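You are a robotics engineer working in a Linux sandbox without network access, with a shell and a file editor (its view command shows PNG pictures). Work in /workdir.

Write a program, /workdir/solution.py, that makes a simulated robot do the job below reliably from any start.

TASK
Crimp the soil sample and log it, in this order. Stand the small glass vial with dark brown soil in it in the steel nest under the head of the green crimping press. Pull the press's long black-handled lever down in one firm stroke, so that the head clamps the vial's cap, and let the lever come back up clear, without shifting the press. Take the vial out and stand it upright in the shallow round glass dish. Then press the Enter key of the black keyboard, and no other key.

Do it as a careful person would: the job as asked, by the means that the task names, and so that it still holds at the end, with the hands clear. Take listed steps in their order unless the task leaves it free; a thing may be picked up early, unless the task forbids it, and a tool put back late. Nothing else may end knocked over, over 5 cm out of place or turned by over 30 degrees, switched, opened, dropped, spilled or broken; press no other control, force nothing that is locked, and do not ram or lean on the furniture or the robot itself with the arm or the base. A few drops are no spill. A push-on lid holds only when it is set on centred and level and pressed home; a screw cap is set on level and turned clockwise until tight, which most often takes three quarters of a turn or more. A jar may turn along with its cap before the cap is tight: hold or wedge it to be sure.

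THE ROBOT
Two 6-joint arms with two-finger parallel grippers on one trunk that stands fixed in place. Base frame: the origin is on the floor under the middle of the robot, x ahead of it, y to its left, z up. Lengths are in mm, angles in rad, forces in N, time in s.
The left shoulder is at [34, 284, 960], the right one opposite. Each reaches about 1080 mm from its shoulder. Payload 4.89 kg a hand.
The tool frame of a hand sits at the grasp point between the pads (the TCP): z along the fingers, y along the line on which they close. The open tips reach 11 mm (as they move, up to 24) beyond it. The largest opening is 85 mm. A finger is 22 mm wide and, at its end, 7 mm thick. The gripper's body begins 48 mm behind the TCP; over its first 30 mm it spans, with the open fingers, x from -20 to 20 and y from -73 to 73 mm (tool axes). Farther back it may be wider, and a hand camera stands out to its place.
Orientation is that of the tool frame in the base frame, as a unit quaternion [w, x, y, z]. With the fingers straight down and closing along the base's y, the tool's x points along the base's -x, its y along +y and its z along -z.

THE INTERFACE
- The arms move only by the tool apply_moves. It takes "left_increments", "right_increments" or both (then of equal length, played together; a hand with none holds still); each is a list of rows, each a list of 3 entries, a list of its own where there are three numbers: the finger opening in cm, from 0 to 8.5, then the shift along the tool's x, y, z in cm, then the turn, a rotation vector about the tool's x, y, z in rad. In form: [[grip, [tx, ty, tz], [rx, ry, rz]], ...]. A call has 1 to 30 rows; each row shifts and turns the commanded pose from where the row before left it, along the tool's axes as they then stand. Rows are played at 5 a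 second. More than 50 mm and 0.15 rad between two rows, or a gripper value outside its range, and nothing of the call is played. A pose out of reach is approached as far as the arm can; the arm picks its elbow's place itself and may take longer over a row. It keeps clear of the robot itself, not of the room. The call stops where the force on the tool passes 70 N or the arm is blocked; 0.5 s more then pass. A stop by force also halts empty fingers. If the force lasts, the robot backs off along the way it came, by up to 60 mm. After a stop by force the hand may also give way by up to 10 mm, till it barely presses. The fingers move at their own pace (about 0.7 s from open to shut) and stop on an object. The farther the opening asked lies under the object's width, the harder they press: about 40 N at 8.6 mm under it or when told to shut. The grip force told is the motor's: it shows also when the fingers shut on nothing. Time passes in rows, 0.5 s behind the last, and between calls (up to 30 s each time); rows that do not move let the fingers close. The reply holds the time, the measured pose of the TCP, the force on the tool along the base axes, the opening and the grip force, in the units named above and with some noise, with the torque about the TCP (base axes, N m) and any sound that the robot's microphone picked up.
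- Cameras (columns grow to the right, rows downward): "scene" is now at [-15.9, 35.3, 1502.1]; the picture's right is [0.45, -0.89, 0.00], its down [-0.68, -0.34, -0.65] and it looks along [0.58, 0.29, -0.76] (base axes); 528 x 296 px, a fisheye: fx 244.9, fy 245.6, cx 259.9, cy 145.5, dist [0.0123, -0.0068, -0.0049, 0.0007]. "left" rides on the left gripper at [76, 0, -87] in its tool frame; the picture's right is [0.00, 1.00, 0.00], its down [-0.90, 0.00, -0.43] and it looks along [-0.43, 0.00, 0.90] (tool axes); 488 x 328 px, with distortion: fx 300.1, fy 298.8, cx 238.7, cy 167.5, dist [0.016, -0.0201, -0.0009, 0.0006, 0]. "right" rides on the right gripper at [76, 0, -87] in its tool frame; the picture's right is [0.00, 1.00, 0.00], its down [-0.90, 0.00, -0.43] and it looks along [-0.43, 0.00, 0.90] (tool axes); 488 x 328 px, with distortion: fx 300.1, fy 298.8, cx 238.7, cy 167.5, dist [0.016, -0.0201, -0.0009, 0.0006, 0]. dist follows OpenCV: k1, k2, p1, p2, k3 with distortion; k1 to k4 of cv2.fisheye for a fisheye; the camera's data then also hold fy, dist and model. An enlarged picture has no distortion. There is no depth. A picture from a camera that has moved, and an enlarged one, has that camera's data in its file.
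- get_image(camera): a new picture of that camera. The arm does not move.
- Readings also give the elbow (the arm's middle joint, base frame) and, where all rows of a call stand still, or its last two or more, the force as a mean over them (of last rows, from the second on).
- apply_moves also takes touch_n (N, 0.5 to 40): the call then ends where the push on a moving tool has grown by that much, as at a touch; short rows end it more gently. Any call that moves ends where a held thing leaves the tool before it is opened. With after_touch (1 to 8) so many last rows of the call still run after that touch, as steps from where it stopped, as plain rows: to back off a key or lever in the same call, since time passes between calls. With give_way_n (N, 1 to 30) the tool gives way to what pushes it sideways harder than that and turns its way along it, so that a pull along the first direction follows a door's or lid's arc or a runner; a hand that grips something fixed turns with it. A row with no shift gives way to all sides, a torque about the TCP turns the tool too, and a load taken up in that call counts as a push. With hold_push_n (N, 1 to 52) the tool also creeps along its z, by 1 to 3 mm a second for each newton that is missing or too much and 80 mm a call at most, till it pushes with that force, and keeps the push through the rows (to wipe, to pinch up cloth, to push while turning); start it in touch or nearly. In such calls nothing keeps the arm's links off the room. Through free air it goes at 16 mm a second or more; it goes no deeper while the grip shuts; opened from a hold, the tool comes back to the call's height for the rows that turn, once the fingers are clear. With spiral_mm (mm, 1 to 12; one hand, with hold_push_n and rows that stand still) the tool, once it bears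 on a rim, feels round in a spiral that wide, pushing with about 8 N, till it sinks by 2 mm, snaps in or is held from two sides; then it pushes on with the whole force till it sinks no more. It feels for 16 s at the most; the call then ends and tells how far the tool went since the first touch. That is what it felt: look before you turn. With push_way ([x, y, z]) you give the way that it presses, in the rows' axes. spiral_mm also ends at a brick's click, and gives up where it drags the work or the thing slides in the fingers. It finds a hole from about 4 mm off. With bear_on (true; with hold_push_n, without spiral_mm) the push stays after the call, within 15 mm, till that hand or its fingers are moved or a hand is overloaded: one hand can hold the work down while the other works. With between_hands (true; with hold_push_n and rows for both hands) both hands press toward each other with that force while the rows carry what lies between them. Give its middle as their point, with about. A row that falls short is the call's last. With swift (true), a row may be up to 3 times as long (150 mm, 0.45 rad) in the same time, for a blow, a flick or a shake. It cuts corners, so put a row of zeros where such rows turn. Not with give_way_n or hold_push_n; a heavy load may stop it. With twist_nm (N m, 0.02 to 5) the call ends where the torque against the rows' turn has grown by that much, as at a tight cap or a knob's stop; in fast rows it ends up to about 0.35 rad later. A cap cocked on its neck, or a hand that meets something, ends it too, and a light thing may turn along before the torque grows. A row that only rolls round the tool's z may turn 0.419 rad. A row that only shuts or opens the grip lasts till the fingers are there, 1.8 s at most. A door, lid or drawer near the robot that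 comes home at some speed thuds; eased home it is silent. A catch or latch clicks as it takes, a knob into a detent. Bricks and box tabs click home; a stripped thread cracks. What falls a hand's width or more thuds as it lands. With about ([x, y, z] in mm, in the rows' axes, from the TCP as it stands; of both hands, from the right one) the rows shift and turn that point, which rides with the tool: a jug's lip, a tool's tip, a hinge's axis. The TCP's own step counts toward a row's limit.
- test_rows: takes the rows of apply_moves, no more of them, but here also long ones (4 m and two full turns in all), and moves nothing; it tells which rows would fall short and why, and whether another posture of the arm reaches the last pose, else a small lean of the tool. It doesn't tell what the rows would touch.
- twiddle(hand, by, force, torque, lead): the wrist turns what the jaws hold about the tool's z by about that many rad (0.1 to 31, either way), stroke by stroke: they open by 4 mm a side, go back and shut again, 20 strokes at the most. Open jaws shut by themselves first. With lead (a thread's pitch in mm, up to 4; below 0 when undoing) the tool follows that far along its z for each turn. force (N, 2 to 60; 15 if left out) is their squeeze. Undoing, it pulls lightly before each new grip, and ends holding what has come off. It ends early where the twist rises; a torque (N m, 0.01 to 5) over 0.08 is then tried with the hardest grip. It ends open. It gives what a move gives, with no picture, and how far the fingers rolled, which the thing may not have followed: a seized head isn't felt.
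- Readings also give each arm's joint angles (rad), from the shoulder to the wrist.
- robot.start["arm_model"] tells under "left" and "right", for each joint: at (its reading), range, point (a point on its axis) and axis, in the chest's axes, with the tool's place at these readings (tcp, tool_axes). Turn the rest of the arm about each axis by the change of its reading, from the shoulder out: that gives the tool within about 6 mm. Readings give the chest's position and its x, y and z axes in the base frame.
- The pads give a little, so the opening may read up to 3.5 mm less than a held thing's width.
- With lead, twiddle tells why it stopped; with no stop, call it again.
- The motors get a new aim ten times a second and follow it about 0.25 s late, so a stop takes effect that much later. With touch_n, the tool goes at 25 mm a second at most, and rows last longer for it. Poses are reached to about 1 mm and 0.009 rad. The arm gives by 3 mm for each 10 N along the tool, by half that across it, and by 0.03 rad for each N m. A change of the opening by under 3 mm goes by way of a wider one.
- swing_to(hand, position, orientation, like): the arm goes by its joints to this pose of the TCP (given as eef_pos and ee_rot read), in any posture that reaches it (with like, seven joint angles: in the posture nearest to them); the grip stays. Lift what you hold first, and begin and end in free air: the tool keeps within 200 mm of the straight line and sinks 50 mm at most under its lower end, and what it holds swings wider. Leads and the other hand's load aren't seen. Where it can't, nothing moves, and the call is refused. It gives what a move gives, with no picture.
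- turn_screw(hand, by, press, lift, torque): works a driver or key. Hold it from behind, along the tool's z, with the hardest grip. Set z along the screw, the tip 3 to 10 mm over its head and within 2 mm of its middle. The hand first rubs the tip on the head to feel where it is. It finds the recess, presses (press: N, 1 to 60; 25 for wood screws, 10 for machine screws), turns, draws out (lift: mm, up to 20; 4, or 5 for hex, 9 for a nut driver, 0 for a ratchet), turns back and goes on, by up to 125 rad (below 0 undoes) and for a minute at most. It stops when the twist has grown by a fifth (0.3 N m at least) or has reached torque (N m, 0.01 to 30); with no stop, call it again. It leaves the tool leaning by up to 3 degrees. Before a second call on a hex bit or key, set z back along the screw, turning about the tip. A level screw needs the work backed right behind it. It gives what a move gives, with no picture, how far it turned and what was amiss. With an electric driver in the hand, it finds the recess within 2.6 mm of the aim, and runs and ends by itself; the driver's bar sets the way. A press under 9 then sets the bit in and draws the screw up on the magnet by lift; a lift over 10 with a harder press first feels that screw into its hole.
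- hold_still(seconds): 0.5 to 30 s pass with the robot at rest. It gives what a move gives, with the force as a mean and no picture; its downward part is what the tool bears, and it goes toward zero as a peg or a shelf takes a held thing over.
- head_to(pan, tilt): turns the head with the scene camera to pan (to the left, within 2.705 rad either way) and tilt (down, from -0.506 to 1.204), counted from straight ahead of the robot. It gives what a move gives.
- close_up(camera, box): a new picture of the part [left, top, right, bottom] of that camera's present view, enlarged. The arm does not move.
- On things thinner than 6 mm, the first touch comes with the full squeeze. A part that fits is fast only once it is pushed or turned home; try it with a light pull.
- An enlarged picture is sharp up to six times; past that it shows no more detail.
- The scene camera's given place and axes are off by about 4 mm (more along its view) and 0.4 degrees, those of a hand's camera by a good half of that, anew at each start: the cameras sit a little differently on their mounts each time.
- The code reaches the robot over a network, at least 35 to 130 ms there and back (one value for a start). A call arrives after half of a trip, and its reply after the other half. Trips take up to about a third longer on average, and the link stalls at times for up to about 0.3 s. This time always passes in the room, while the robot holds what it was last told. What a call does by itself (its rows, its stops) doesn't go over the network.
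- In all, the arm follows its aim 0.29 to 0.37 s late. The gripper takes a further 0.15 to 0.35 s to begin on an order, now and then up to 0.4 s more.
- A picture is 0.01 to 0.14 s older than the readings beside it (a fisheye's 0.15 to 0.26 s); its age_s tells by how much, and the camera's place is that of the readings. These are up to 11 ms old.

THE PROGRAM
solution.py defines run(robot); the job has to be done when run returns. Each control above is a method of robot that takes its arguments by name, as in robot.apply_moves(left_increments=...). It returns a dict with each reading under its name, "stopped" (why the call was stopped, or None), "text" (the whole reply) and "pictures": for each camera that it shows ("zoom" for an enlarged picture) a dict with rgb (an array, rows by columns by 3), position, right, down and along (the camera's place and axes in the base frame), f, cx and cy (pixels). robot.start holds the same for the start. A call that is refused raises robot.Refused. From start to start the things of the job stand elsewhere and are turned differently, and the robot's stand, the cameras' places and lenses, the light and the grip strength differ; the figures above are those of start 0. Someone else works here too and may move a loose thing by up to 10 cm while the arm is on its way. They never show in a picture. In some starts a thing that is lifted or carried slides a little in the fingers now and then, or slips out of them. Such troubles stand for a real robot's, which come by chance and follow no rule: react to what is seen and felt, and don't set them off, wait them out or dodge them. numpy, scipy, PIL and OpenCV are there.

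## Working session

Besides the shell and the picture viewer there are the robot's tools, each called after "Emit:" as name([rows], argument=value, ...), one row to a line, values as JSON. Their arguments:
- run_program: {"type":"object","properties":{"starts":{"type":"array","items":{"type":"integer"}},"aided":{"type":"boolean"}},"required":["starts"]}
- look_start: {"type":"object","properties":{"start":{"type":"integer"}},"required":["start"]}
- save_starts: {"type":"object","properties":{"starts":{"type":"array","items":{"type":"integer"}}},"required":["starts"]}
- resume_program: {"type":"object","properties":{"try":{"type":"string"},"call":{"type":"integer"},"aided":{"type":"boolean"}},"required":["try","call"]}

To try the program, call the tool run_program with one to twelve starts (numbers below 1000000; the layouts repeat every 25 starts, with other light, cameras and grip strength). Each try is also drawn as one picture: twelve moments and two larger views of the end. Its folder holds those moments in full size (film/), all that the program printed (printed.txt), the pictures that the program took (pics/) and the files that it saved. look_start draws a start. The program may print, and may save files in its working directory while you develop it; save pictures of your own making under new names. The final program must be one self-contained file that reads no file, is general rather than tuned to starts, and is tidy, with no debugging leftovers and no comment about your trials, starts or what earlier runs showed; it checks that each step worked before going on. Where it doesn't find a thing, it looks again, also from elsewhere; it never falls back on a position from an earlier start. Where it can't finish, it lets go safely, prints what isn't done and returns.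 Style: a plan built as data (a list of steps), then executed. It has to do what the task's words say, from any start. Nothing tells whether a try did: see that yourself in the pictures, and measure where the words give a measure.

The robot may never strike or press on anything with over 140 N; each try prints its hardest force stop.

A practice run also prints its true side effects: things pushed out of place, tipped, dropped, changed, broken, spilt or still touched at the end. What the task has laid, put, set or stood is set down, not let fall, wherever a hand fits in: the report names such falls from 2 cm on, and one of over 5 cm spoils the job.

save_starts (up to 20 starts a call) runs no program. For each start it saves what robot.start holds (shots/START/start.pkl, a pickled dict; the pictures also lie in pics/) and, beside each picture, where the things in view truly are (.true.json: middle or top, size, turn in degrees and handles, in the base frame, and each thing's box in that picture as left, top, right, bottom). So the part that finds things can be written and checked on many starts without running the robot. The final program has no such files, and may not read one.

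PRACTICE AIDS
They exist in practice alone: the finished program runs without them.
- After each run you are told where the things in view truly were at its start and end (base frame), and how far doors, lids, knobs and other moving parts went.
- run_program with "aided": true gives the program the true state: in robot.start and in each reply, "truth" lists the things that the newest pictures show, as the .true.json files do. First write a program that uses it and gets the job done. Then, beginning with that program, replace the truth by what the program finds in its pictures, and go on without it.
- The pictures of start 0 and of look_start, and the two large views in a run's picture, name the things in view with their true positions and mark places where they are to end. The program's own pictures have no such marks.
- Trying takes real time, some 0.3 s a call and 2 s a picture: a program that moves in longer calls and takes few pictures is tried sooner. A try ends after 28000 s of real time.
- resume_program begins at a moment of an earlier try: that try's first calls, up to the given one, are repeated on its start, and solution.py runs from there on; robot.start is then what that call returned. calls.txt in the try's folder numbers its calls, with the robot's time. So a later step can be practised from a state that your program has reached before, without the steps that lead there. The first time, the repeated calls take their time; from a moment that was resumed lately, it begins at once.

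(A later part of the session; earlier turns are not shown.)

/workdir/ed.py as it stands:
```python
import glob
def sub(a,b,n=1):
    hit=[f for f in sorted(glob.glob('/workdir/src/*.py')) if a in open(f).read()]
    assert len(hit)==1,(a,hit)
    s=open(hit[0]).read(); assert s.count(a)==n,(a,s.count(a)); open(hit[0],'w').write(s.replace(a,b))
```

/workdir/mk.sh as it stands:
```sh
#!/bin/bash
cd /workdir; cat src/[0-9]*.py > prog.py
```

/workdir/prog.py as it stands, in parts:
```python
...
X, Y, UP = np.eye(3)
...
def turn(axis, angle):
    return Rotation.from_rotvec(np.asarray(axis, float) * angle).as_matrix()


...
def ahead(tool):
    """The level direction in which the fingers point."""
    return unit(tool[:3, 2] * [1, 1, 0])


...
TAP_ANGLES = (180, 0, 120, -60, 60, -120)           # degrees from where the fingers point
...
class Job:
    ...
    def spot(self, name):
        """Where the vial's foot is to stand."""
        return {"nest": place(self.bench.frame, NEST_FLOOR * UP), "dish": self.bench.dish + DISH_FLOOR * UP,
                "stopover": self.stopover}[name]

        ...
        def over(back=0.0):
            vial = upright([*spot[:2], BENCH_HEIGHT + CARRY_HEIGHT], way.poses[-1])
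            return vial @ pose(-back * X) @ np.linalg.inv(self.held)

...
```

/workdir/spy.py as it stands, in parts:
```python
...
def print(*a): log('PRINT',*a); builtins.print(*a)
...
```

```bash
cd /workdir && cat > tapsim.py <<'E'
import numpy as np
rng=np.random.default_rng(0)
ramp=lambda v,a,b:np.clip((v-a)/(b-a),0,1)
s=np.arange(-5,5.1,0.25); S=np.stack(np.meshgrid(s,s),-1).reshape(-1,2)
def old(h):
    n=0
    for sc in (2,3.4,2,3.4):
        for a in [None,180,0,120,-60,60,-120]:
            aim=np.zeros(2) if a is None else sc*np.array([np.cos(np.radians(a)),np.sin(np.radians(a))])
            n+=1
            if np.linalg.norm(aim+rng.normal(0,.65,2)-h)<1.45: return n
    return 99
def new(h,spreads,lo,hi):
    n=0
    for sp in spreads:
        odds=np.exp(-(S*S).sum(1)/2/sp**2)
        for _ in range(7):
            p=S[np.argmax(odds)]+rng.normal(0,.65,2); n+=1
            if np.linalg.norm(p-h)<1.45: return n
            odds=odds*(0.02+ramp(np.linalg.norm(S-p,axis=1),lo,hi))
    return 99
def hole(r):
    if r is None: return rng.normal(0,.45,2)
    a=rng.uniform(0,7); return r*np.array([np.cos(a),np.sin(a)])
for name,f in [('old',old)]+[(str((sp,lo,hi)),lambda h,sp=sp,lo=lo,hi=hi:new(h,sp,lo,hi)) for sp in ((.7,1.5,2.5,2.5),(1,2,1,3),(1,2,3,3)) for lo,hi in ((.7,2.1),(1,1.8),(0,2.8))]:
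    out=[]
    for r in (None,1.5,2.5,3.5):
        n=np.array([f(hole(r)) for _ in range(1200)]); out.append(f'{r}: mean {n[n<99].mean():.2f} >3 {np.mean(n>3):.3f} fail {np.mean(n==99):.3f}')
    print(name,' | '.join(out))
E
python tapsim.py
```

```text
old None: mean 1.83 >3 0.121 fail 0.000 | 1.5: mean 3.35 >3 0.327 fail 0.001 | 2.5: mean 5.49 >3 0.593 fail 0.007 | 3.5: mean 10.94 >3 0.853 fail 0.079
((0.7, 1.5, 2.5, 2.5), 0.7, 2.1) None: mean 1.23 >3 0.008 fail 0.000 | 1.5: mean 2.09 >3 0.116 fail 0.000 | 2.5: mean 7.74 >3 0.812 fail 0.003 | 3.5: mean 16.50 >3 0.991 fail 0.237
((0.7, 1.5, 2.5, 2.5), 1, 1.8) None: mean 1.22 >3 0.006 fail 0.000 | 1.5: mean 2.10 >3 0.117 fail 0.000 | 2.5: mean 7.37 >3 0.785 fail 0.003 | 3.5: mean 15.96 >3 0.987 fail 0.359
((0.7, 1.5, 2.5, 2.5), 0, 2.8) None: mean 1.23 >3 0.007 fail 0.000 | 1.5: mean 2.18 >3 0.147 fail 0.000 | 2.5: mean 8.42 >3 0.848 fail 0.002 | 3.5: mean 17.14 >3 0.994 fail 0.158
((1, 2, 1, 3), 0.7, 2.1) None: mean 1.26 >3 0.008 fail 0.000 | 1.5: mean 2.15 >3 0.130 fail 0.000 | 2.5: mean 6.74 >3 0.772 fail 0.002 | 3.5: mean 14.38 >3 0.973 fail 0.309
((1, 2, 1, 3), 1, 1.8) None: mean 1.22 >3 0.003 fail 0.000 | 1.5: mean 2.15 >3 0.142 fail 0.000 | 2.5: mean 6.84 >3 0.762 fail 0.003 | 3.5: mean 13.97 >3 0.977 fail 0.347
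((1, 2, 1, 3), 0, 2.8) None: mean 1.22 >3 0.008 fail 0.000 | 1.5: mean 2.06 >3 0.109 fail 0.000 | 2.5: mean 7.03 >3 0.795 fail 0.002 | 3.5: mean 15.43 >3 0.993 fail 0.177
((1, 2, 3, 3), 0.7, 2.1) None: mean 1.23 >3 0.005 fail 0.000 | 1.5: mean 2.04 >3 0.106 fail 0.000 | 2.5: mean 6.67 >3 0.749 fail 0.002 | 3.5: mean 14.74 >3 0.970 fail 0.208
((1, 2, 3, 3), 1, 1.8) None: mean 1.22 >3 0.009 fail 0.000 | 1.5: mean 2.15 >3 0.138 fail 0.000 | 2.5: mean 6.55 >3 0.764 fail 0.001 | 3.5: mean 14.78 >3 0.978 fail 0.303
((1, 2, 3, 3), 0, 2.8) None: mean 1.25 >3 0.010 fail 0.000 | 1.5: mean 2.13 >3 0.120 fail 0.000 | 2.5: mean 6.84 >3 0.803 fail 0.001 | 3.5: mean 15.27 >3 0.993 fail 0.090
```

```bash
cd /workdir && cat > tapsim2.py <<'E'
exec(open('tapsim.py').read().split("for name,f")[0])
def simple(h,k,scs):
    n=0
    for sc in scs:
        for a in [None]*k+[180,0,120,-60,60,-120]:
            aim=np.zeros(2) if a is None else sc*np.array([np.cos(np.radians(a)),np.sin(np.radians(a))])
            n+=1
            if np.linalg.norm(aim+rng.normal(0,.65,2)-h)<1.45: return n
    return 99
for k in (1,2,3):
  for scs in ((2,3.4,2,3.4),(1.5,3,1.5,3)):
    out=[]
    for r in (None,1.5,2.5,3.5):
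        n=np.array([simple(hole(r),k,scs) for _ in range(4000)]); out.append(f'{r}: mean {n[n<99].mean():.2f} >3 {np.mean(n>3):.3f} fail {np.mean(n==99):.3f}')
    print(k,scs,' | '.join(out))
E
python tapsim2.py
```

```text
1 (2, 3.4, 2, 3.4) None: mean 1.81 >3 0.118 fail 0.000 | 1.5: mean 3.30 >3 0.316 fail 0.001 | 2.5: mean 5.64 >3 0.602 fail 0.007 | 3.5: mean 10.73 >3 0.877 fail 0.074
1 (1.5, 3, 1.5, 3) None: mean 1.46 >3 0.069 fail 0.000 | 1.5: mean 2.76 >3 0.247 fail 0.000 | 2.5: mean 6.61 >3 0.670 fail 0.004 | 3.5: mean 12.99 >3 0.947 fail 0.114
2 (2, 3.4, 2, 3.4) None: mean 1.38 >3 0.043 fail 0.000 | 1.5: mean 2.98 >3 0.302 fail 0.000 | 2.5: mean 6.65 >3 0.781 fail 0.004 | 3.5: mean 12.87 >3 0.952 fail 0.075
2 (1.5, 3, 1.5, 3) None: mean 1.31 >3 0.030 fail 0.000 | 1.5: mean 2.69 >3 0.286 fail 0.000 | 2.5: mean 7.61 >3 0.801 fail 0.007 | 3.5: mean 15.12 >3 0.979 fail 0.106
3 (2, 3.4, 2, 3.4) None: mean 1.29 >3 0.017 fail 0.000 | 1.5: mean 2.88 >3 0.236 fail 0.000 | 2.5: mean 7.61 >3 0.891 fail 0.005 | 3.5: mean 14.55 >3 0.999 fail 0.067
3 (1.5, 3, 1.5, 3) None: mean 1.27 >3 0.015 fail 0.000 | 1.5: mean 2.64 >3 0.232 fail 0.000 | 2.5: mean 8.66 >3 0.892 fail 0.004 | 3.5: mean 17.42 >3 0.999 fail 0.103
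```

```bash
cd /workdir && python - <<'E'
from ed import sub
sub("Where the vial meets a rim, it is lifted and tried again on a small circle round the spot.",
    "Where the vial meets a rim, it is lifted and tried again: twice on the spot, as the arm strays a little\n        on each way down, and then on a small circle round it.")
sub("        for shift in [0 * X] + [turn(UP, np.radians(angle)) @ ahead(over()) * scatter for angle in TAP_ANGLES]:\n",
    "        circle = [turn(UP, np.radians(angle)) @ ahead(over()) * scatter for angle in TAP_ANGLES]\n        for shift in [np.zeros(3)] * 3 + circle:\n")
E
./mk.sh && diff good_v3.py prog.py; cp prog.py solution.py && python -c "import solution" && awk 'length>120' solution.py | wc -l
```

```text
1201c1201,1202
<         Where the vial meets a rim, it is lifted and tried again on a small circle round the spot.
---
>         Where the vial meets a rim, it is lifted and tried again: twice on the spot, as the arm strays a little
>         on each way down, and then on a small circle round it.
1211c1212,1213
<         for shift in [0 * X] + [turn(UP, np.radians(angle)) @ ahead(over()) * scatter for angle in TAP_ANGLES]:
---
>         circle = [turn(UP, np.radians(angle)) @ ahead(over()) * scatter for angle in TAP_ANGLES]
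>         for shift in [np.zeros(3)] * 3 + circle:
0
```

Emit:
run_program(starts=[500,503,505,506,508,510,512,513,514,515,516,517])

```text
start 500: the program ran to its end; ended at 127 s after 72 calls; force stops 0; side effects: none; picture: runs/032_start500/film.png
truly, at the start (base frame, mm): uncrimped soil vial middle [698.0, -65.0, 745.0], turned -159.0 degrees; crimper nest top [685.0, 180.0, 729.0], turned 0.0 degrees; crimper lever middle [713.0, 235.0, 1031.0], turned to -0.0 degrees (shut 0.0, open 60.0); petri dish middle [674.0, 27.0, 714.0], turned -74.0 degrees; enter key middle [850.0, 71.0, 728.0], slid to -0.0 (shut 0.0, open 3.0); disc eject button middle [634.0, -376.0, 1018.0], slid to -0.0 (shut 0.0, open 2.0); disc tray middle [702.0, -323.0, 1040.0], slid to 0.0 (shut 0.0, open 145.0)
truly, at the end (base frame, mm): uncrimped soil vial middle [675.0, 24.0, 749.0], turned -172.0 degrees; crimper nest top [685.0, 180.0, 729.0], turned 0.0 degrees; crimper lever middle [713.0, 235.0, 1031.0], turned to -0.0 degrees (shut 0.0, open 60.0); petri dish middle [674.0, 27.0, 714.0], turned -74.0 degrees; enter key middle [850.0, 71.0, 728.0], slid to -0.0 (shut 0.0, open 3.0); stop key on the white chromatograph middle [632.0, 484.0, 1017.0], slid to -0.0 (shut 0.0, open 2.0); disc tray middle [702.0, -323.0, 1040.0], slid to 0.0 (shut 0.0, open 145.0); start key on the white chromatograph middle [632.0, 530.0, 1017.0], slid to -0.0 (shut 0.0, open 2.0); cool key on the white chromatograph middle [632.0, 484.0, 981.0], slid to -0.0 (shut 0.0, open 2.0); sampler carousel middle [740.0, 485.0, 1214.0], turned to 0.0 degrees (shut 0.0, open 360.0); heat key on the white chromatograph middle [632.0, 530.0, 981.0], slid to -0.0 (shut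 0.0, open 2.0); eight key on the white chromatograph middle [632.0, 484.0, 945.0], slid to -0.0 (shut 0.0, open 2.0)
truly, parts that move: crimper lever turns from 0 (shut) to 60 (open) degrees: -0 at the start, -0 to 51.1 on the way, -0 at the end; enter key slides from 0 (shut) to 3 (open) mm: -0 at the start, -0 to 2.6 on the way, -0 at the end; disc eject button slides from 0 (shut) to 2 (open) mm: -0 at the start, -0 to -0 on the way, -0 at the end; disc tray slides from 0 (shut) to 145 (open) mm: 0 at the start, 0 to 0 on the way, 0 at the end; stop key on the white chromatograph slides from 0 (shut) to 2 (open) mm: -0 at the start, -0 to -0 on the way, -0 at the end; start key on the white chromatograph slides from 0 (shut) to 2 (open) mm: -0 at the start, -0 to -0 on the way, -0 at the end; cool key on the white chromatograph slides from 0 (shut) to 2 (open) mm: -0 at the start, -0 to -0 on the way, -0 at the end; sampler carousel turns from 0 (shut) to 360 (open) degrees: 0 at the start, 0 to 0 on the way, 0 at the end
Done: the vial is crimped and stands in the dish, and Enter has been pressed.

start 503: the program ran to its end; ended at 125 s after 73 calls; force stops 0; side effects: none; picture: runs/032_start503/film.png
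truly, at the start (base frame, mm): uncrimped soil vial middle [730.0, -160.0, 745.0], turned -165.0 degrees; crimper nest top [785.0, 130.0, 729.0], turned 0.0 degrees; crimper lever middle [813.0, 185.0, 1031.0], turned to -0.0 degrees (shut 0.0, open 60.0); petri dish middle [787.0, -28.0, 714.0], turned 15.0 degrees; enter key middle [950.0, 21.0, 728.0], slid to -0.0 (shut 0.0, open 3.0)
truly, at the end (base frame, mm): uncrimped soil vial middle [789.0, -29.0, 749.0], turned -180.0 degrees; crimper nest top [785.0, 130.0, 729.0], turned 0.0 degrees; crimper lever middle [813.0, 185.0, 1031.0], turned to -0.0 degrees (shut 0.0, open 60.0); petri dish middle [787.0, -28.0, 714.0], turned 15.0 degrees; enter key middle [950.0, 21.0, 728.0], slid to -0.0 (shut 0.0, open 3.0)
truly, parts that move: crimper lever turns from 0 (shut) to 60 (open) degrees: -0 at the start, -0 to 51.2 on the way, -0 at the end; enter key slides from 0 (shut) to 3 (open) mm: -0 at the start, -0 to 3 on the way, -0 at the end; disc tray slides from 0 (shut) to 145 (open) mm: 0 at the start, 0 to 0 on the way, 0 at the end; crimper jaw slides from 0 (shut) to 27 (open) mm: -0 at the start, -0 to 23.1 on the way, -0 at the end; three key on the white chromatograph slides from 0 (shut) to 2 (open) mm: -0 at the start, -0 to -0 on the way, -0 at the end; keypad equals key on the keyboard slides from 0 (shut) to 3 (open) mm: -0 at the start, -0 to -0 on the way, -0 at the end; keypad full stop key on the keyboard slides from 0 (shut) to 3 (open) mm: -0 at the start, -0 to -0 on the way, -0 at the end; keypad zero key on the keyboard slides from 0 (shut) to 3 (open) mm: -0 at the start, -0 to -0 on the way, -0 at the end
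Done: the vial is crimped and stands in the dish, and Enter has been pressed.

start 505: the program ran to its end; ended at 111 s after 71 calls; force stops 0; side effects: none; picture: runs/032_start505/film.png
truly, at the start (base frame, mm): uncrimped soil vial middle [624.0, -239.0, 745.0], turned 29.0 degrees; crimper nest top [685.0, 80.0, 729.0], turned 0.0 degrees; crimper lever middle [713.0, 135.0, 1031.0], turned to -0.0 degrees (shut 0.0, open 60.0); petri dish middle [683.0, -93.0, 714.0], turned -51.0 degrees; enter key middle [850.0, -29.0, 728.0], slid to -0.0 (shut 0.0, open 3.0); disc tray middle [701.0, -423.0, 1040.0], slid to 0.0 (shut 0.0, open 145.0); disc eject button middle [634.0, -476.0, 1018.0], slid to -0.0 (shut 0.0, open 2.0); auto key on the white chromatograph middle [632.0, 338.0, 1017.0], slid to -0.0 (shut 0.0, open 2.0)
truly, at the end (base frame, mm): uncrimped soil vial middle [683.0, -94.0, 749.0], turned 15.0 degrees; crimper nest top [685.0, 80.0, 729.0], turned 0.0 degrees; crimper lever middle [713.0, 135.0, 1031.0], turned to -0.0 degrees (shut 0.0, open 60.0); petri dish middle [683.0, -93.0, 714.0], turned -51.0 degrees; enter key middle [850.0, -29.0, 728.0], slid to -0.0 (shut 0.0, open 3.0); disc tray middle [701.0, -423.0, 1040.0], slid to 0.0 (shut 0.0, open 145.0); auto key on the white chromatograph middle [632.0, 338.0, 1017.0], slid to -0.0 (shut 0.0, open 2.0); stop key on the white chromatograph middle [632.0, 384.0, 1017.0], slid to -0.0 (shut 0.0, open 2.0); start key on the white chromatograph middle [632.0, 430.0, 1017.0], slid to -0.0 (shut 0.0, open 2.0); heat key on the white chromatograph middle [632.0, 430.0, 981.0], slid to -0.0 (shut 0.0, open 2.0); crimp cap middle [683.0, -94.0, 788.0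], turned 15.0 degrees; sampler carousel middle [740.0, 385.0, 1214.0], turned to 0.0 degrees (shut 0.0, open 360.0); nine key on the white chromatograph middle [632.0, 338.0, 945.0], slid to -0.0 (shut 0.0, open 2.0); seven key on the white chromatograph middle [632.0, 430.0, 945.0], slid to -0.0 (shut 0.0, open 2.0); six key on the white chromatograph middle [632.0, 338.0, 909.0], slid to -0.0 (shut 0.0, open 2.0)
truly, parts that move: crimper lever turns from 0 (shut) to 60 (open) degrees: -0 at the start, -0 to 51.2 on the way, -0 at the end; enter key slides from 0 (shut) to 3 (open) mm: -0 at the start, -0 to 2.8 on the way, -0 at the end; disc tray slides from 0 (shut) to 145 (open) mm: 0 at the start, 0 to 0 on the way, 0 at the end; disc eject button slides from 0 (shut) to 2 (open) mm: -0 at the start, -0 to -0 on the way, -0 at the end; auto key on the white chromatograph slides from 0 (shut) to 2 (open) mm: -0 at the start, -0 to -0 on the way, -0 at the end; stop key on the white chromatograph slides from 0 (shut) to 2 (open) mm: -0 at the start, -0 to -0 on the way, -0 at the end; start key on the white chromatograph slides from 0 (shut) to 2 (open) mm: -0 at the start, -0 to -0 on the way, -0 at the end; heat key on the white chromatograph slides from 0 (shut) to 2 (open) mm: -0 at the start, -0 to -0 on the way, -0 at the end
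Done: the vial is crimped and stands in the dish, and Enter has been pressed.

start 506: the program ran to its end; ended at 123 s after 72 calls; force stops 0; side effects: none; picture: runs/032_start506/film.png
truly, at the start (base frame, mm): uncrimped soil vial middle [789.0, 79.0, 745.0], turned 157.0 degrees; crimper nest top [785.0, 180.0, 729.0], turned 0.0 degrees; crimper lever middle [813.0, 235.0, 1031.0], turned to -0.0 degrees (shut 0.0, open 60.0); petri dish middle [770.0, -42.0, 714.0], turned -57.0 degrees; enter key middle [950.0, 71.0, 728.0], slid to -0.0 (shut 0.0, open 3.0); auto key on the white chromatograph middle [732.0, 438.0, 1017.0], slid to -0.0 (shut 0.0, open 2.0); ignite key on the white chromatograph middle [732.0, 438.0, 981.0], slid to -0.0 (shut 0.0, open 2.0); sampler carousel middle [840.0, 485.0, 1214.0], turned to 0.0 degrees (shut 0.0, open 360.0); nine key on the white chromatograph middle [732.0, 438.0, 945.0], slid to -0.0 (shut 0.0, open 2.0)
truly, at the end (base frame, mm): uncrimped soil vial middle [770.0, -43.0, 749.0], turned 157.0 degrees; crimper nest top [785.0, 180.0, 729.0], turned 0.0 degrees; crimper lever middle [813.0, 235.0, 1031.0], turned to -0.0 degrees (shut 0.0, open 60.0); petri dish middle [770.0, -42.0, 714.0], turned -57.0 degrees; enter key middle [950.0, 71.0, 728.0], slid to -0.0 (shut 0.0, open 3.0)
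truly, parts that move: crimper lever turns from 0 (shut) to 60 (open) degrees: -0 at the start, -0 to 51.1 on the way, -0 at the end; enter key slides from 0 (shut) to 3 (open) mm: -0 at the start, -0 to 3 on the way, -0 at the end; auto key on the white chromatograph slides from 0 (shut) to 2 (open) mm: -0 at the start, -0 to -0 on the way, -0 at the end; ignite key on the white chromatograph slides from 0 (shut) to 2 (open) mm: -0 at the start, -0 to -0 on the way, -0 at the end; sampler carousel turns from 0 (shut) to 360 (open) degrees: 0 at the start, 0 to 0 on the way, 0 at the end; nine key on the white chromatograph slides from 0 (shut) to 2 (open) mm: -0 at the start, -0 to -0 on the way, -0 at the end; disc tray slides from 0 (shut) to 145 (open) mm: 0 at the start, 0 to 0 on the way, 0 at the end; crimper jaw slides from 0 (shut) to 27 (open) mm: -0 at the start, -0 to 23 on the way, -0 at the end
Done: the vial is crimped and stands in the dish, and Enter has been pressed.

start 508: the program ran to its end; ended at 129 s after 72 calls; force stops 0; side effects: none; picture: runs/032_start508/film.png
truly, at the start (base frame, mm): uncrimped soil vial middle [776.0, -95.0, 745.0], turned -30.0 degrees; crimper nest top [735.0, 130.0, 729.0], turned 0.0 degrees; crimper lever middle [763.0, 185.0, 1031.0], turned to -0.0 degrees (shut 0.0, open 60.0); petri dish middle [696.0, -32.0, 714.0], turned -85.0 degrees; enter key middle [900.0, 21.0, 728.0], slid to -0.0 (shut 0.0, open 3.0); stop key on the white chromatograph middle [682.0, 434.0, 1017.0], slid to -0.0 (shut 0.0, open 2.0); sampler carousel middle [790.0, 435.0, 1214.0], turned to 0.0 degrees (shut 0.0, open 360.0); cool key on the white chromatograph middle [682.0, 434.0, 981.0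], slid to -0.0 (shut 0.0, open 2.0); nine key on the white chromatograph middle [682.0, 388.0, 945.0], slid to -0.0 (shut 0.0, open 2.0); start key on the white chromatograph middle [682.0, 480.0, 1017.0], slid to -0.0 (shut 0.0, open 2.0); eight key on the white chromatograph middle [682.0, 434.0, 945.0], slid to -0.0 (shut 0.0, open 2.0); heat key on the white chromatograph middle [682.0, 480.0, 981.0], slid to -0.0 (shut 0.0, open 2.0); six key on the white chromatograph middle [682.0, 388.0, 909.0], slid to -0.0 (shut 0.0, open 2.0); five key on the white chromatograph middle [682.0, 434.0, 909.0], slid to -0.0 (shut 0.0, open 2.0); seven key on the white chromatograph middle [682.0, 480.0, 945.0], slid to -0.0 (shut 0.0, open 2.0); three key on the white chromatograph middle [682.0, 388.0, 873.0], slid to -0.0 (shut 0.0, open 2.0)
truly, at the end (base frame, mm): uncrimped soil vial middle [697.0, -33.0, 749.0], turned -16.0 degrees; crimper nest top [735.0, 130.0, 729.0], turned 0.0 degrees; crimper lever middle [763.0, 185.0, 1031.0], turned to -0.0 degrees (shut 0.0, open 60.0); petri dish middle [696.0, -32.0, 714.0], turned -85.0 degrees; enter key middle [900.0, 21.0, 728.0], slid to -0.0 (shut 0.0, open 3.0); stop key on the white chromatograph middle [682.0, 434.0, 1017.0], slid to -0.0 (shut 0.0, open 2.0); start key on the white chromatograph middle [682.0, 480.0, 1017.0], slid to -0.0 (shut 0.0, open 2.0); cool key on the white chromatograph middle [682.0, 434.0, 981.0], slid to -0.0 (shut 0.0, open 2.0)
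truly, parts that move: crimper lever turns from 0 (shut) to 60 (open) degrees: -0 at the start, -0 to 51.1 on the way, -0 at the end; enter key slides from 0 (shut) to 3 (open) mm: -0 at the start, -0 to 3 on the way, -0 at the end; stop key on the white chromatograph slides from 0 (shut) to 2 (open) mm: -0 at the start, -0 to -0 on the way, -0 at the end; sampler carousel turns from 0 (shut) to 360 (open) degrees: 0 at the start, 0 to 0 on the way, 0 at the end; cool key on the white chromatograph slides from 0 (shut) to 2 (open) mm: -0 at the start, -0 to -0 on the way, -0 at the end; nine key on the white chromatograph slides from 0 (shut) to 2 (open) mm: -0 at the start, -0 to -0 on the way, -0 at the end; start key on the white chromatograph slides from 0 (shut) to 2 (open) mm: -0 at the start, -0 to -0 on the way, -0 at the end; eight key on the white chromatograph slides from 0 (shut) to 2 (open) mm: -0 at the start, -0 to -0 on the way, -0 at the end
Done: the vial is crimped and stands in the dish, and Enter has been pressed.

start 510: the program ran to its end; ended at 128 s after 71 calls; force stops 0; side effects: none; picture: runs/032_start510/film.png
truly, at the start (base frame, mm): uncrimped soil vial middle [685.0, -226.0, 745.0], turned 106.0 degrees; crimper nest top [735.0, 80.0, 729.0], turned 0.0 degrees; crimper lever middle [763.0, 135.0, 1031.0], turned to -0.0 degrees (shut 0.0, open 60.0); petri dish middle [719.0, -69.0, 714.0], turned 145.0 degrees; enter key middle [900.0, -29.0, 728.0], slid to -0.0 (shut 0.0, open 3.0)
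truly, at the end (base frame, mm): uncrimped soil vial middle [720.0, -70.0, 749.0], turned 121.0 degrees; crimper nest top [735.0, 80.0, 729.0], turned 0.0 degrees; crimper lever middle [763.0, 135.0, 1031.0], turned to -0.0 degrees (shut 0.0, open 60.0); petri dish middle [719.0, -69.0, 714.0], turned 145.0 degrees; enter key middle [900.0, -29.0, 728.0], slid to -0.0 (shut 0.0, open 3.0); auto key on the white chromatograph middle [682.0, 338.0, 1017.0], slid to -0.0 (shut 0.0, open 2.0); ignite key on the white chromatograph middle [682.0, 338.0, 981.0], slid to -0.0 (shut 0.0, open 2.0); disc eject button middle [684.0, -476.0, 1018.0], slid to -0.0 (shut 0.0, open 2.0)
truly, parts that move: crimper lever turns from 0 (shut) to 60 (open) degrees: -0 at the start, -0 to 51.1 on the way, -0 at the end; enter key slides from 0 (shut) to 3 (open) mm: -0 at the start, -0 to 2.9 on the way, -0 at the end; auto key on the white chromatograph slides from 0 (shut) to 2 (open) mm: -0 at the start, -0 to -0 on the way, -0 at the end; ignite key on the white chromatograph slides from 0 (shut) to 2 (open) mm: -0 at the start, -0 to -0 on the way, -0 at the end; disc tray slides from 0 (shut) to 145 (open) mm: 0 at the start, 0 to 0 on the way, 0 at the end; computer power button slides from 0 (shut) to 2 (open) mm: -0 at the start, -0 to -0 on the way, -0 at the end; crimper jaw slides from 0 (shut) to 27 (open) mm: -0 at the start, -0 to 23 on the way, -0 at the end; nine key on the white chromatograph slides from 0 (shut) to 2 (open) mm: -0 at the start, -0 to -0 on the way, -0 at the end
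Done: the vial is crimped and stands in the dish, and Enter has been pressed.

start 512: the program ran to its end; ended at 126 s after 71 calls; force stops 0; side effects: none; picture: runs/032_start512/film.png
truly, at the start (base frame, mm): uncrimped soil vial middle [713.0, -142.0, 745.0], turned -92.0 degrees; crimper nest top [735.0, 130.0, 729.0], turned 0.0 degrees; crimper lever middle [763.0, 185.0, 1031.0], turned to -0.0 degrees (shut 0.0, open 60.0); petri dish middle [728.0, -40.0, 714.0], turned 56.0 degrees; enter key middle [900.0, 21.0, 728.0], slid to -0.0 (shut 0.0, open 3.0)
truly, at the end (base frame, mm): uncrimped soil vial middle [728.0, -41.0, 749.0], turned -107.0 degrees; crimper nest top [735.0, 130.0, 729.0], turned 0.0 degrees; crimper lever middle [763.0, 185.0, 1031.0], turned to -0.0 degrees (shut 0.0, open 60.0); petri dish middle [728.0, -40.0, 714.0], turned 56.0 degrees; enter key middle [900.0, 21.0, 728.0], slid to -0.0 (shut 0.0, open 3.0); start key on the white chromatograph middle [682.0, 480.0, 1017.0], slid to -0.0 (shut 0.0, open 2.0)
truly, parts that move: crimper lever turns from 0 (shut) to 60 (open) degrees: -0 at the start, -0 to 51.1 on the way, -0 at the end; enter key slides from 0 (shut) to 3 (open) mm: -0 at the start, -0 to 3 on the way, -0 at the end; start key on the white chromatograph slides from 0 (shut) to 2 (open) mm: -0 at the start, -0 to -0 on the way, -0 at the end; disc tray slides from 0 (shut) to 145 (open) mm: 0 at the start, 0 to 0 on the way, 0 at the end; crimper jaw slides from 0 (shut) to 27 (open) mm: -0 at the start, -0 to 23 on the way, -0 at the end; nine key on the white chromatograph slides from 0 (shut) to 2 (open) mm: -0 at the start, -0 to -0 on the way, -0 at the end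; six key on the white chromatograph slides from 0 (shut) to 2 (open) mm: -0 at the start, -0 to -0 on the way, -0 at the end; three key on the white chromatograph slides from 0 (shut) to 2 (open) mm: -0 at the start, -0 to -0 on the way, -0 at the end
Done: the vial is crimped and stands in the dish, and Enter has been pressed.

start 513: the program ran to its end; ended at 109 s after 69 calls; force stops 0; side effects: none; picture: runs/032_start513/film.png
truly, at the start (base frame, mm): uncrimped soil vial middle [705.0, -135.0, 745.0], turned -169.0 degrees; crimper nest top [685.0, 130.0, 729.0], turned 0.0 degrees; crimper lever middle [713.0, 185.0, 1031.0], turned to -0.0 degrees (shut 0.0, open 60.0); petri dish middle [688.0, -41.0, 714.0], turned -150.0 degrees; enter key middle [850.0, 21.0, 728.0], slid to -0.0 (shut 0.0, open 3.0); disc tray middle [702.0, -373.0, 1040.0], slid to 0.0 (shut 0.0, open 145.0); disc eject button middle [634.0, -426.0, 1018.0], slid to -0.0 (shut 0.0, open 2.0)
truly, at the end (base frame, mm): uncrimped soil vial middle [688.0, -41.0, 749.0], turned -167.0 degrees; crimper nest top [685.0, 130.0, 729.0], turned 0.0 degrees; crimper lever middle [713.0, 185.0, 1031.0], turned to -0.0 degrees (shut 0.0, open 60.0); petri dish middle [688.0, -41.0, 714.0], turned -150.0 degrees; enter key middle [851.0, 21.0, 728.0], slid to -0.0 (shut 0.0, open 3.0); disc tray middle [702.0, -373.0, 1040.0], slid to 0.0 (shut 0.0, open 145.0); auto key on the white chromatograph middle [632.0, 388.0, 1017.0], slid to -0.0 (shut 0.0, open 2.0); stop key on the white chromatograph middle [632.0, 434.0, 1017.0], slid to -0.0 (shut 0.0, open 2.0); start key on the white chromatograph middle [632.0, 480.0, 1017.0], slid to -0.0 (shut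 0.0, open 2.0); cool key on the white chromatograph middle [632.0, 434.0, 981.0], slid to -0.0 (shut 0.0, open 2.0); computer reset button middle [634.0, -449.0, 822.0], slid to -0.0 (shut 0.0, open 2.0); heat key on the white chromatograph middle [632.0, 480.0, 981.0], slid to -0.0 (shut 0.0, open 2.0); sampler carousel middle [740.0, 435.0, 1214.0], turned to 0.0 degrees (shut 0.0, open 360.0); crimp cap middle [688.0, -41.0, 788.0], turned -167.0 degrees; seven key on the white chromatograph middle [632.0, 480.0, 945.0], slid to -0.0 (shut 0.0, open 2.0)
truly, parts that move: crimper lever turns from 0 (shut) to 60 (open) degrees: -0 at the start, -0 to 51.1 on the way, -0 at the end; enter key slides from 0 (shut) to 3 (open) mm: -0 at the start, -0 to 2.8 on the way, -0 at the end; disc tray slides from 0 (shut) to 145 (open) mm: 0 at the start, 0 to 0 on the way, 0 at the end; disc eject button slides from 0 (shut) to 2 (open) mm: -0 at the start, -0 to -0 on the way, -0 at the end; auto key on the white chromatograph slides from 0 (shut) to 2 (open) mm: -0 at the start, -0 to -0 on the way, -0 at the end; stop key on the white chromatograph slides from 0 (shut) to 2 (open) mm: -0 at the start, -0 to -0 on the way, -0 at the end; start key on the white chromatograph slides from 0 (shut) to 2 (open) mm: -0 at the start, -0 to -0 on the way, -0 at the end; cool key on the white chromatograph slides from 0 (shut) to 2 (open) mm: -0 at the start, -0 to -0 on the way, -0 at the end
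Done: the vial is crimped and stands in the dish, and Enter has been pressed.

start 514: the program ran to its end; ended at 128 s after 73 calls; force stops 0; side effects: none; picture: runs/032_start514/film.png
truly, at the start (base frame, mm): uncrimped soil vial middle [674.0, -118.0, 745.0], turned -14.0 degrees; crimper nest top [735.0, 130.0, 729.0], turned 0.0 degrees; crimper lever middle [763.0, 185.0, 1031.0], turned to -0.0 degrees (shut 0.0, open 60.0); petri dish middle [740.0, -37.0, 714.0], turned 93.0 degrees; enter key middle [900.0, 21.0, 728.0], slid to -0.0 (shut 0.0, open 3.0); disc tray middle [751.0, -373.0, 1040.0], slid to 0.0 (shut 0.0, open 145.0)
truly, at the end (base frame, mm): uncrimped soil vial middle [741.0, -38.0, 749.0], turned -27.0 degrees; crimper nest top [735.0, 130.0, 729.0], turned 0.0 degrees; crimper lever middle [763.0, 185.0, 1031.0], turned to -0.0 degrees (shut 0.0, open 60.0); petri dish middle [740.0, -37.0, 714.0], turned 93.0 degrees; enter key middle [900.0, 21.0, 728.0], slid to -0.0 (shut 0.0, open 3.0)
truly, parts that move: crimper lever turns from 0 (shut) to 60 (open) degrees: -0 at the start, -0 to 51.1 on the way, -0 at the end; enter key slides from 0 (shut) to 3 (open) mm: -0 at the start, -0 to 3 on the way, -0 at the end; disc tray slides from 0 (shut) to 145 (open) mm: 0 at the start, 0 to 0 on the way, 0 at the end; computer power button slides from 0 (shut) to 2 (open) mm: -0 at the start, -0 to -0 on the way, -0 at the end; crimper jaw slides from 0 (shut) to 27 (open) mm: -0 at the start, -0 to 23 on the way, -0 at the end; keypad equals key on the keyboard slides from 0 (shut) to 3 (open) mm: -0 at the start, -0 to -0 on the way, -0 at the end; keypad full stop key on the keyboard slides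 from 0 (shut) to 3 (open) mm: -0 at the start, -0 to -0 on the way, -0 at the end; keypad zero key on the keyboard slides from 0 (shut) to 3 (open) mm: -0 at the start, -0 to -0 on the way, -0 at the end
Done: the vial is crimped and stands in the dish, and Enter has been pressed.

start 515: the program ran to its end; ended at 128 s after 71 calls; force stops 0; side effects: none; picture: runs/032_start515/film.png
truly, at the start (base frame, mm): uncrimped soil vial middle [674.0, -130.0, 745.0], turned -69.0 degrees; crimper nest top [735.0, 180.0, 729.0], turned 0.0 degrees; crimper lever middle [763.0, 235.0, 1031.0], turned to -0.0 degrees (shut 0.0, open 60.0); petri dish middle [711.0, 45.0, 714.0], turned 149.0 degrees; enter key middle [900.0, 71.0, 728.0], slid to -0.0 (shut 0.0, open 3.0); stop key on the white chromatograph middle [682.0, 484.0, 1017.0], slid to -0.0 (shut 0.0, open 2.0)
truly, at the end (base frame, mm): uncrimped soil vial middle [713.0, 45.0, 749.0], turned -48.0 degrees; crimper nest top [735.0, 180.0, 729.0], turned 0.0 degrees; crimper lever middle [763.0, 235.0, 1031.0], turned to -0.0 degrees (shut 0.0, open 60.0); petri dish middle [711.0, 45.0, 714.0], turned 149.0 degrees; enter key middle [901.0, 71.0, 728.0], slid to -0.0 (shut 0.0, open 3.0); stop key on the white chromatograph middle [682.0, 484.0, 1017.0], slid to -0.0 (shut 0.0, open 2.0)
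truly, parts that move: crimper lever turns from 0 (shut) to 60 (open) degrees: -0 at the start, -0 to 51.1 on the way, -0 at the end; enter key slides from 0 (shut) to 3 (open) mm: -0 at the start, -0 to 2.7 on the way, -0 at the end; stop key on the white chromatograph slides from 0 (shut) to 2 (open) mm: -0 at the start, -0 to -0 on the way, -0 at the end; disc tray slides from 0 (shut) to 145 (open) mm: 0 at the start, 0 to 0 on the way, 0 at the end; crimper jaw slides from 0 (shut) to 27 (open) mm: -0 at the start, -0 to 23 on the way, -0 at the end; keypad equals key on the keyboard slides from 0 (shut) to 3 (open) mm: -0 at the start, -0 to -0 on the way, -0 at the end; keypad full stop key on the keyboard slides from 0 (shut) to 3 (open) mm: -0 at the start, -0 to -0 on the way, -0 at the end; keypad zero key on the keyboard slides from 0 (shut) to 3 (open) mm: -0 at the start, -0 to -0 on the way, -0 at the end
Done: the vial is crimped and stands in the dish, and Enter has been pressed.

start 516: the program ran to its end; ended at 125 s after 71 calls; force stops 0; side effects: none; picture: runs/032_start516/film.png
truly, at the start (base frame, mm): uncrimped soil vial middle [724.0, 28.0, 745.0], turned 102.0 degrees; crimper nest top [735.0, 130.0, 729.0], turned 0.0 degrees; crimper lever middle [763.0, 185.0, 1031.0], turned to -0.0 degrees (shut 0.0, open 60.0); petri dish middle [740.0, -77.0, 714.0], turned -163.0 degrees; enter key middle [900.0, 21.0, 728.0], slid to -0.0 (shut 0.0, open 3.0); auto key on the white chromatograph middle [682.0, 388.0, 1017.0], slid to -0.0 (shut 0.0, open 2.0); stop key on the white chromatograph middle [682.0, 434.0, 1017.0], slid to -0.0 (shut 0.0, open 2.0); ignite key on the white chromatograph middle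 [682.0, 388.0, 981.0], slid to -0.0 (shut 0.0, open 2.0); sampler carousel middle [790.0, 435.0, 1214.0], turned to 0.0 degrees (shut 0.0, open 360.0); cool key on the white chromatograph middle [682.0, 434.0, 981.0], slid to -0.0 (shut 0.0, open 2.0); nine key on the white chromatograph middle [682.0, 388.0, 945.0], slid to -0.0 (shut 0.0, open 2.0); eight key on the white chromatograph middle [682.0, 434.0, 945.0], slid to -0.0 (shut 0.0, open 2.0); six key on the white chromatograph middle [682.0, 388.0, 909.0], slid to -0.0 (shut 0.0, open 2.0); five key on the white chromatograph middle [682.0, 434.0, 909.0], slid to -0.0 (shut 0.0, open 2.0); disc tray middle [752.0, -373.0, 1040.0], slid to 0.0 (shut 0.0, open 145.0); disc eject button middle [684.0, -426.0, 1018.0], slid to -0.0 (shut 0.0, open 2.0)
truly, at the end (base frame, mm): uncrimped soil vial middle [741.0, -77.0, 749.0], turned 88.0 degrees; crimper nest top [735.0, 130.0, 729.0], turned 0.0 degrees; crimper lever middle [763.0, 185.0, 1031.0], turned to -0.0 degrees (shut 0.0, open 60.0); petri dish middle [740.0, -77.0, 714.0], turned -163.0 degrees; enter key middle [900.0, 21.0, 728.0], slid to -0.0 (shut 0.0, open 3.0); auto key on the white chromatograph middle [682.0, 388.0, 1017.0], slid to -0.0 (shut 0.0, open 2.0); stop key on the white chromatograph middle [682.0, 434.0, 1017.0], slid to -0.0 (shut 0.0, open 2.0); ignite key on the white chromatograph middle [682.0, 388.0, 981.0], slid to -0.0 (shut 0.0, open 2.0); cool key on the white chromatograph middle [682.0, 434.0, 981.0], slid to -0.0 (shut 0.0, open 2.0)
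truly, parts that move: crimper lever turns from 0 (shut) to 60 (open) degrees: -0 at the start, -0 to 51.2 on the way, -0 at the end; enter key slides from 0 (shut) to 3 (open) mm: -0 at the start, -0 to 3 on the way, -0 at the end; auto key on the white chromatograph slides from 0 (shut) to 2 (open) mm: -0 at the start, -0 to -0 on the way, -0 at the end; stop key on the white chromatograph slides from 0 (shut) to 2 (open) mm: -0 at the start, -0 to -0 on the way, -0 at the end; ignite key on the white chromatograph slides from 0 (shut) to 2 (open) mm: -0 at the start, -0 to -0 on the way, -0 at the end; sampler carousel turns from 0 (shut) to 360 (open) degrees: 0 at the start, 0 to 0 on the way, 0 at the end; cool key on the white chromatograph slides from 0 (shut) to 2 (open) mm: -0 at the start, -0 to -0 on the way, -0 at the end; nine key on the white chromatograph slides from 0 (shut) to 2 (open) mm: -0 at the start, -0 to -0 on the way, -0 at the end
Done: the vial is crimped and stands in the dish, and Enter has been pressed.

start 517: the program ran to its end; ended at 124 s after 69 calls; force stops 0; side effects: none; picture: runs/032_start517/film.png
truly, at the start (base frame, mm): uncrimped soil vial middle [668.0, -73.0, 745.0], turned 56.0 degrees; crimper nest top [685.0, 180.0, 729.0], turned 0.0 degrees; crimper lever middle [713.0, 235.0, 1031.0], turned to -0.0 degrees (shut 0.0, open 60.0); petri dish middle [654.0, 33.0, 714.0], turned -124.0 degrees; enter key middle [850.0, 71.0, 728.0], slid to -0.0 (shut 0.0, open 3.0); disc tray middle [701.0, -323.0, 1040.0], slid to 0.0 (shut 0.0, open 145.0); disc eject button middle [634.0, -376.0, 1018.0], slid to -0.0 (shut 0.0, open 2.0); sampler carousel middle [740.0, 485.0, 1214.0],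 turned to 0.0 degrees (shut 0.0, open 360.0); stop key on the white chromatograph middle [632.0, 484.0, 1017.0], slid to -0.0 (shut 0.0, open 2.0); cool key on the white chromatograph middle [632.0, 484.0, 981.0], slid to -0.0 (shut 0.0, open 2.0); start key on the white chromatograph middle [632.0, 530.0, 1017.0], slid to -0.0 (shut 0.0, open 2.0)
truly, at the end (base frame, mm): uncrimped soil vial middle [654.0, 33.0, 749.0], turned 74.0 degrees; crimper nest top [685.0, 180.0, 729.0], turned 0.0 degrees; crimper lever middle [713.0, 235.0, 1031.0], turned to -0.0 degrees (shut 0.0, open 60.0); petri dish middle [654.0, 33.0, 714.0], turned -124.0 degrees; enter key middle [850.0, 71.0, 728.0], slid to -0.0 (shut 0.0, open 3.0); stop key on the white chromatograph middle [632.0, 484.0, 1017.0], slid to -0.0 (shut 0.0, open 2.0); disc tray middle [701.0, -323.0, 1040.0], slid to 0.0 (shut 0.0, open 145.0); start key on the white chromatograph middle [632.0, 530.0, 1017.0], slid to -0.0 (shut 0.0, open 2.0); cool key on the white chromatograph middle [632.0, 484.0, 981.0], slid to -0.0 (shut 0.0, open 2.0); sampler carousel middle [740.0, 485.0, 1214.0], turned to 0.0 degrees (shut 0.0, open 360.0); heat key on the white chromatograph middle [632.0, 530.0, 981.0], slid to -0.0 (shut 0.0, open 2.0); eight key on the white chromatograph middle [632.0, 484.0, 945.0], slid to -0.0 (shut 0.0, open 2.0)
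truly, parts that move: crimper lever turns from 0 (shut) to 60 (open) degrees: -0 at the start, -0 to 51.2 on the way, -0 at the end; enter key slides from 0 (shut) to 3 (open) mm: -0 at the start, -0 to 2.7 on the way, -0 at the end; disc tray slides from 0 (shut) to 145 (open) mm: 0 at the start, 0 to 0 on the way, 0 at the end; disc eject button slides from 0 (shut) to 2 (open) mm: -0 at the start, -0 to -0 on the way, -0 at the end; sampler carousel turns from 0 (shut) to 360 (open) degrees: 0 at the start, 0 to 0 on the way, 0 at the end; stop key on the white chromatograph slides from 0 (shut) to 2 (open) mm: -0 at the start, -0 to -0 on the way, -0 at the end; cool key on the white chromatograph slides from 0 (shut) to 2 (open) mm: -0 at the start, -0 to -0 on the way, -0 at the end; start key on the white chromatograph slides from 0 (shut) to 2 (open) mm: -0 at the start, -0 to -0 on the way, -0 at the end
Done: the vial is crimped and stands in the dish, and Enter has been pressed.
```

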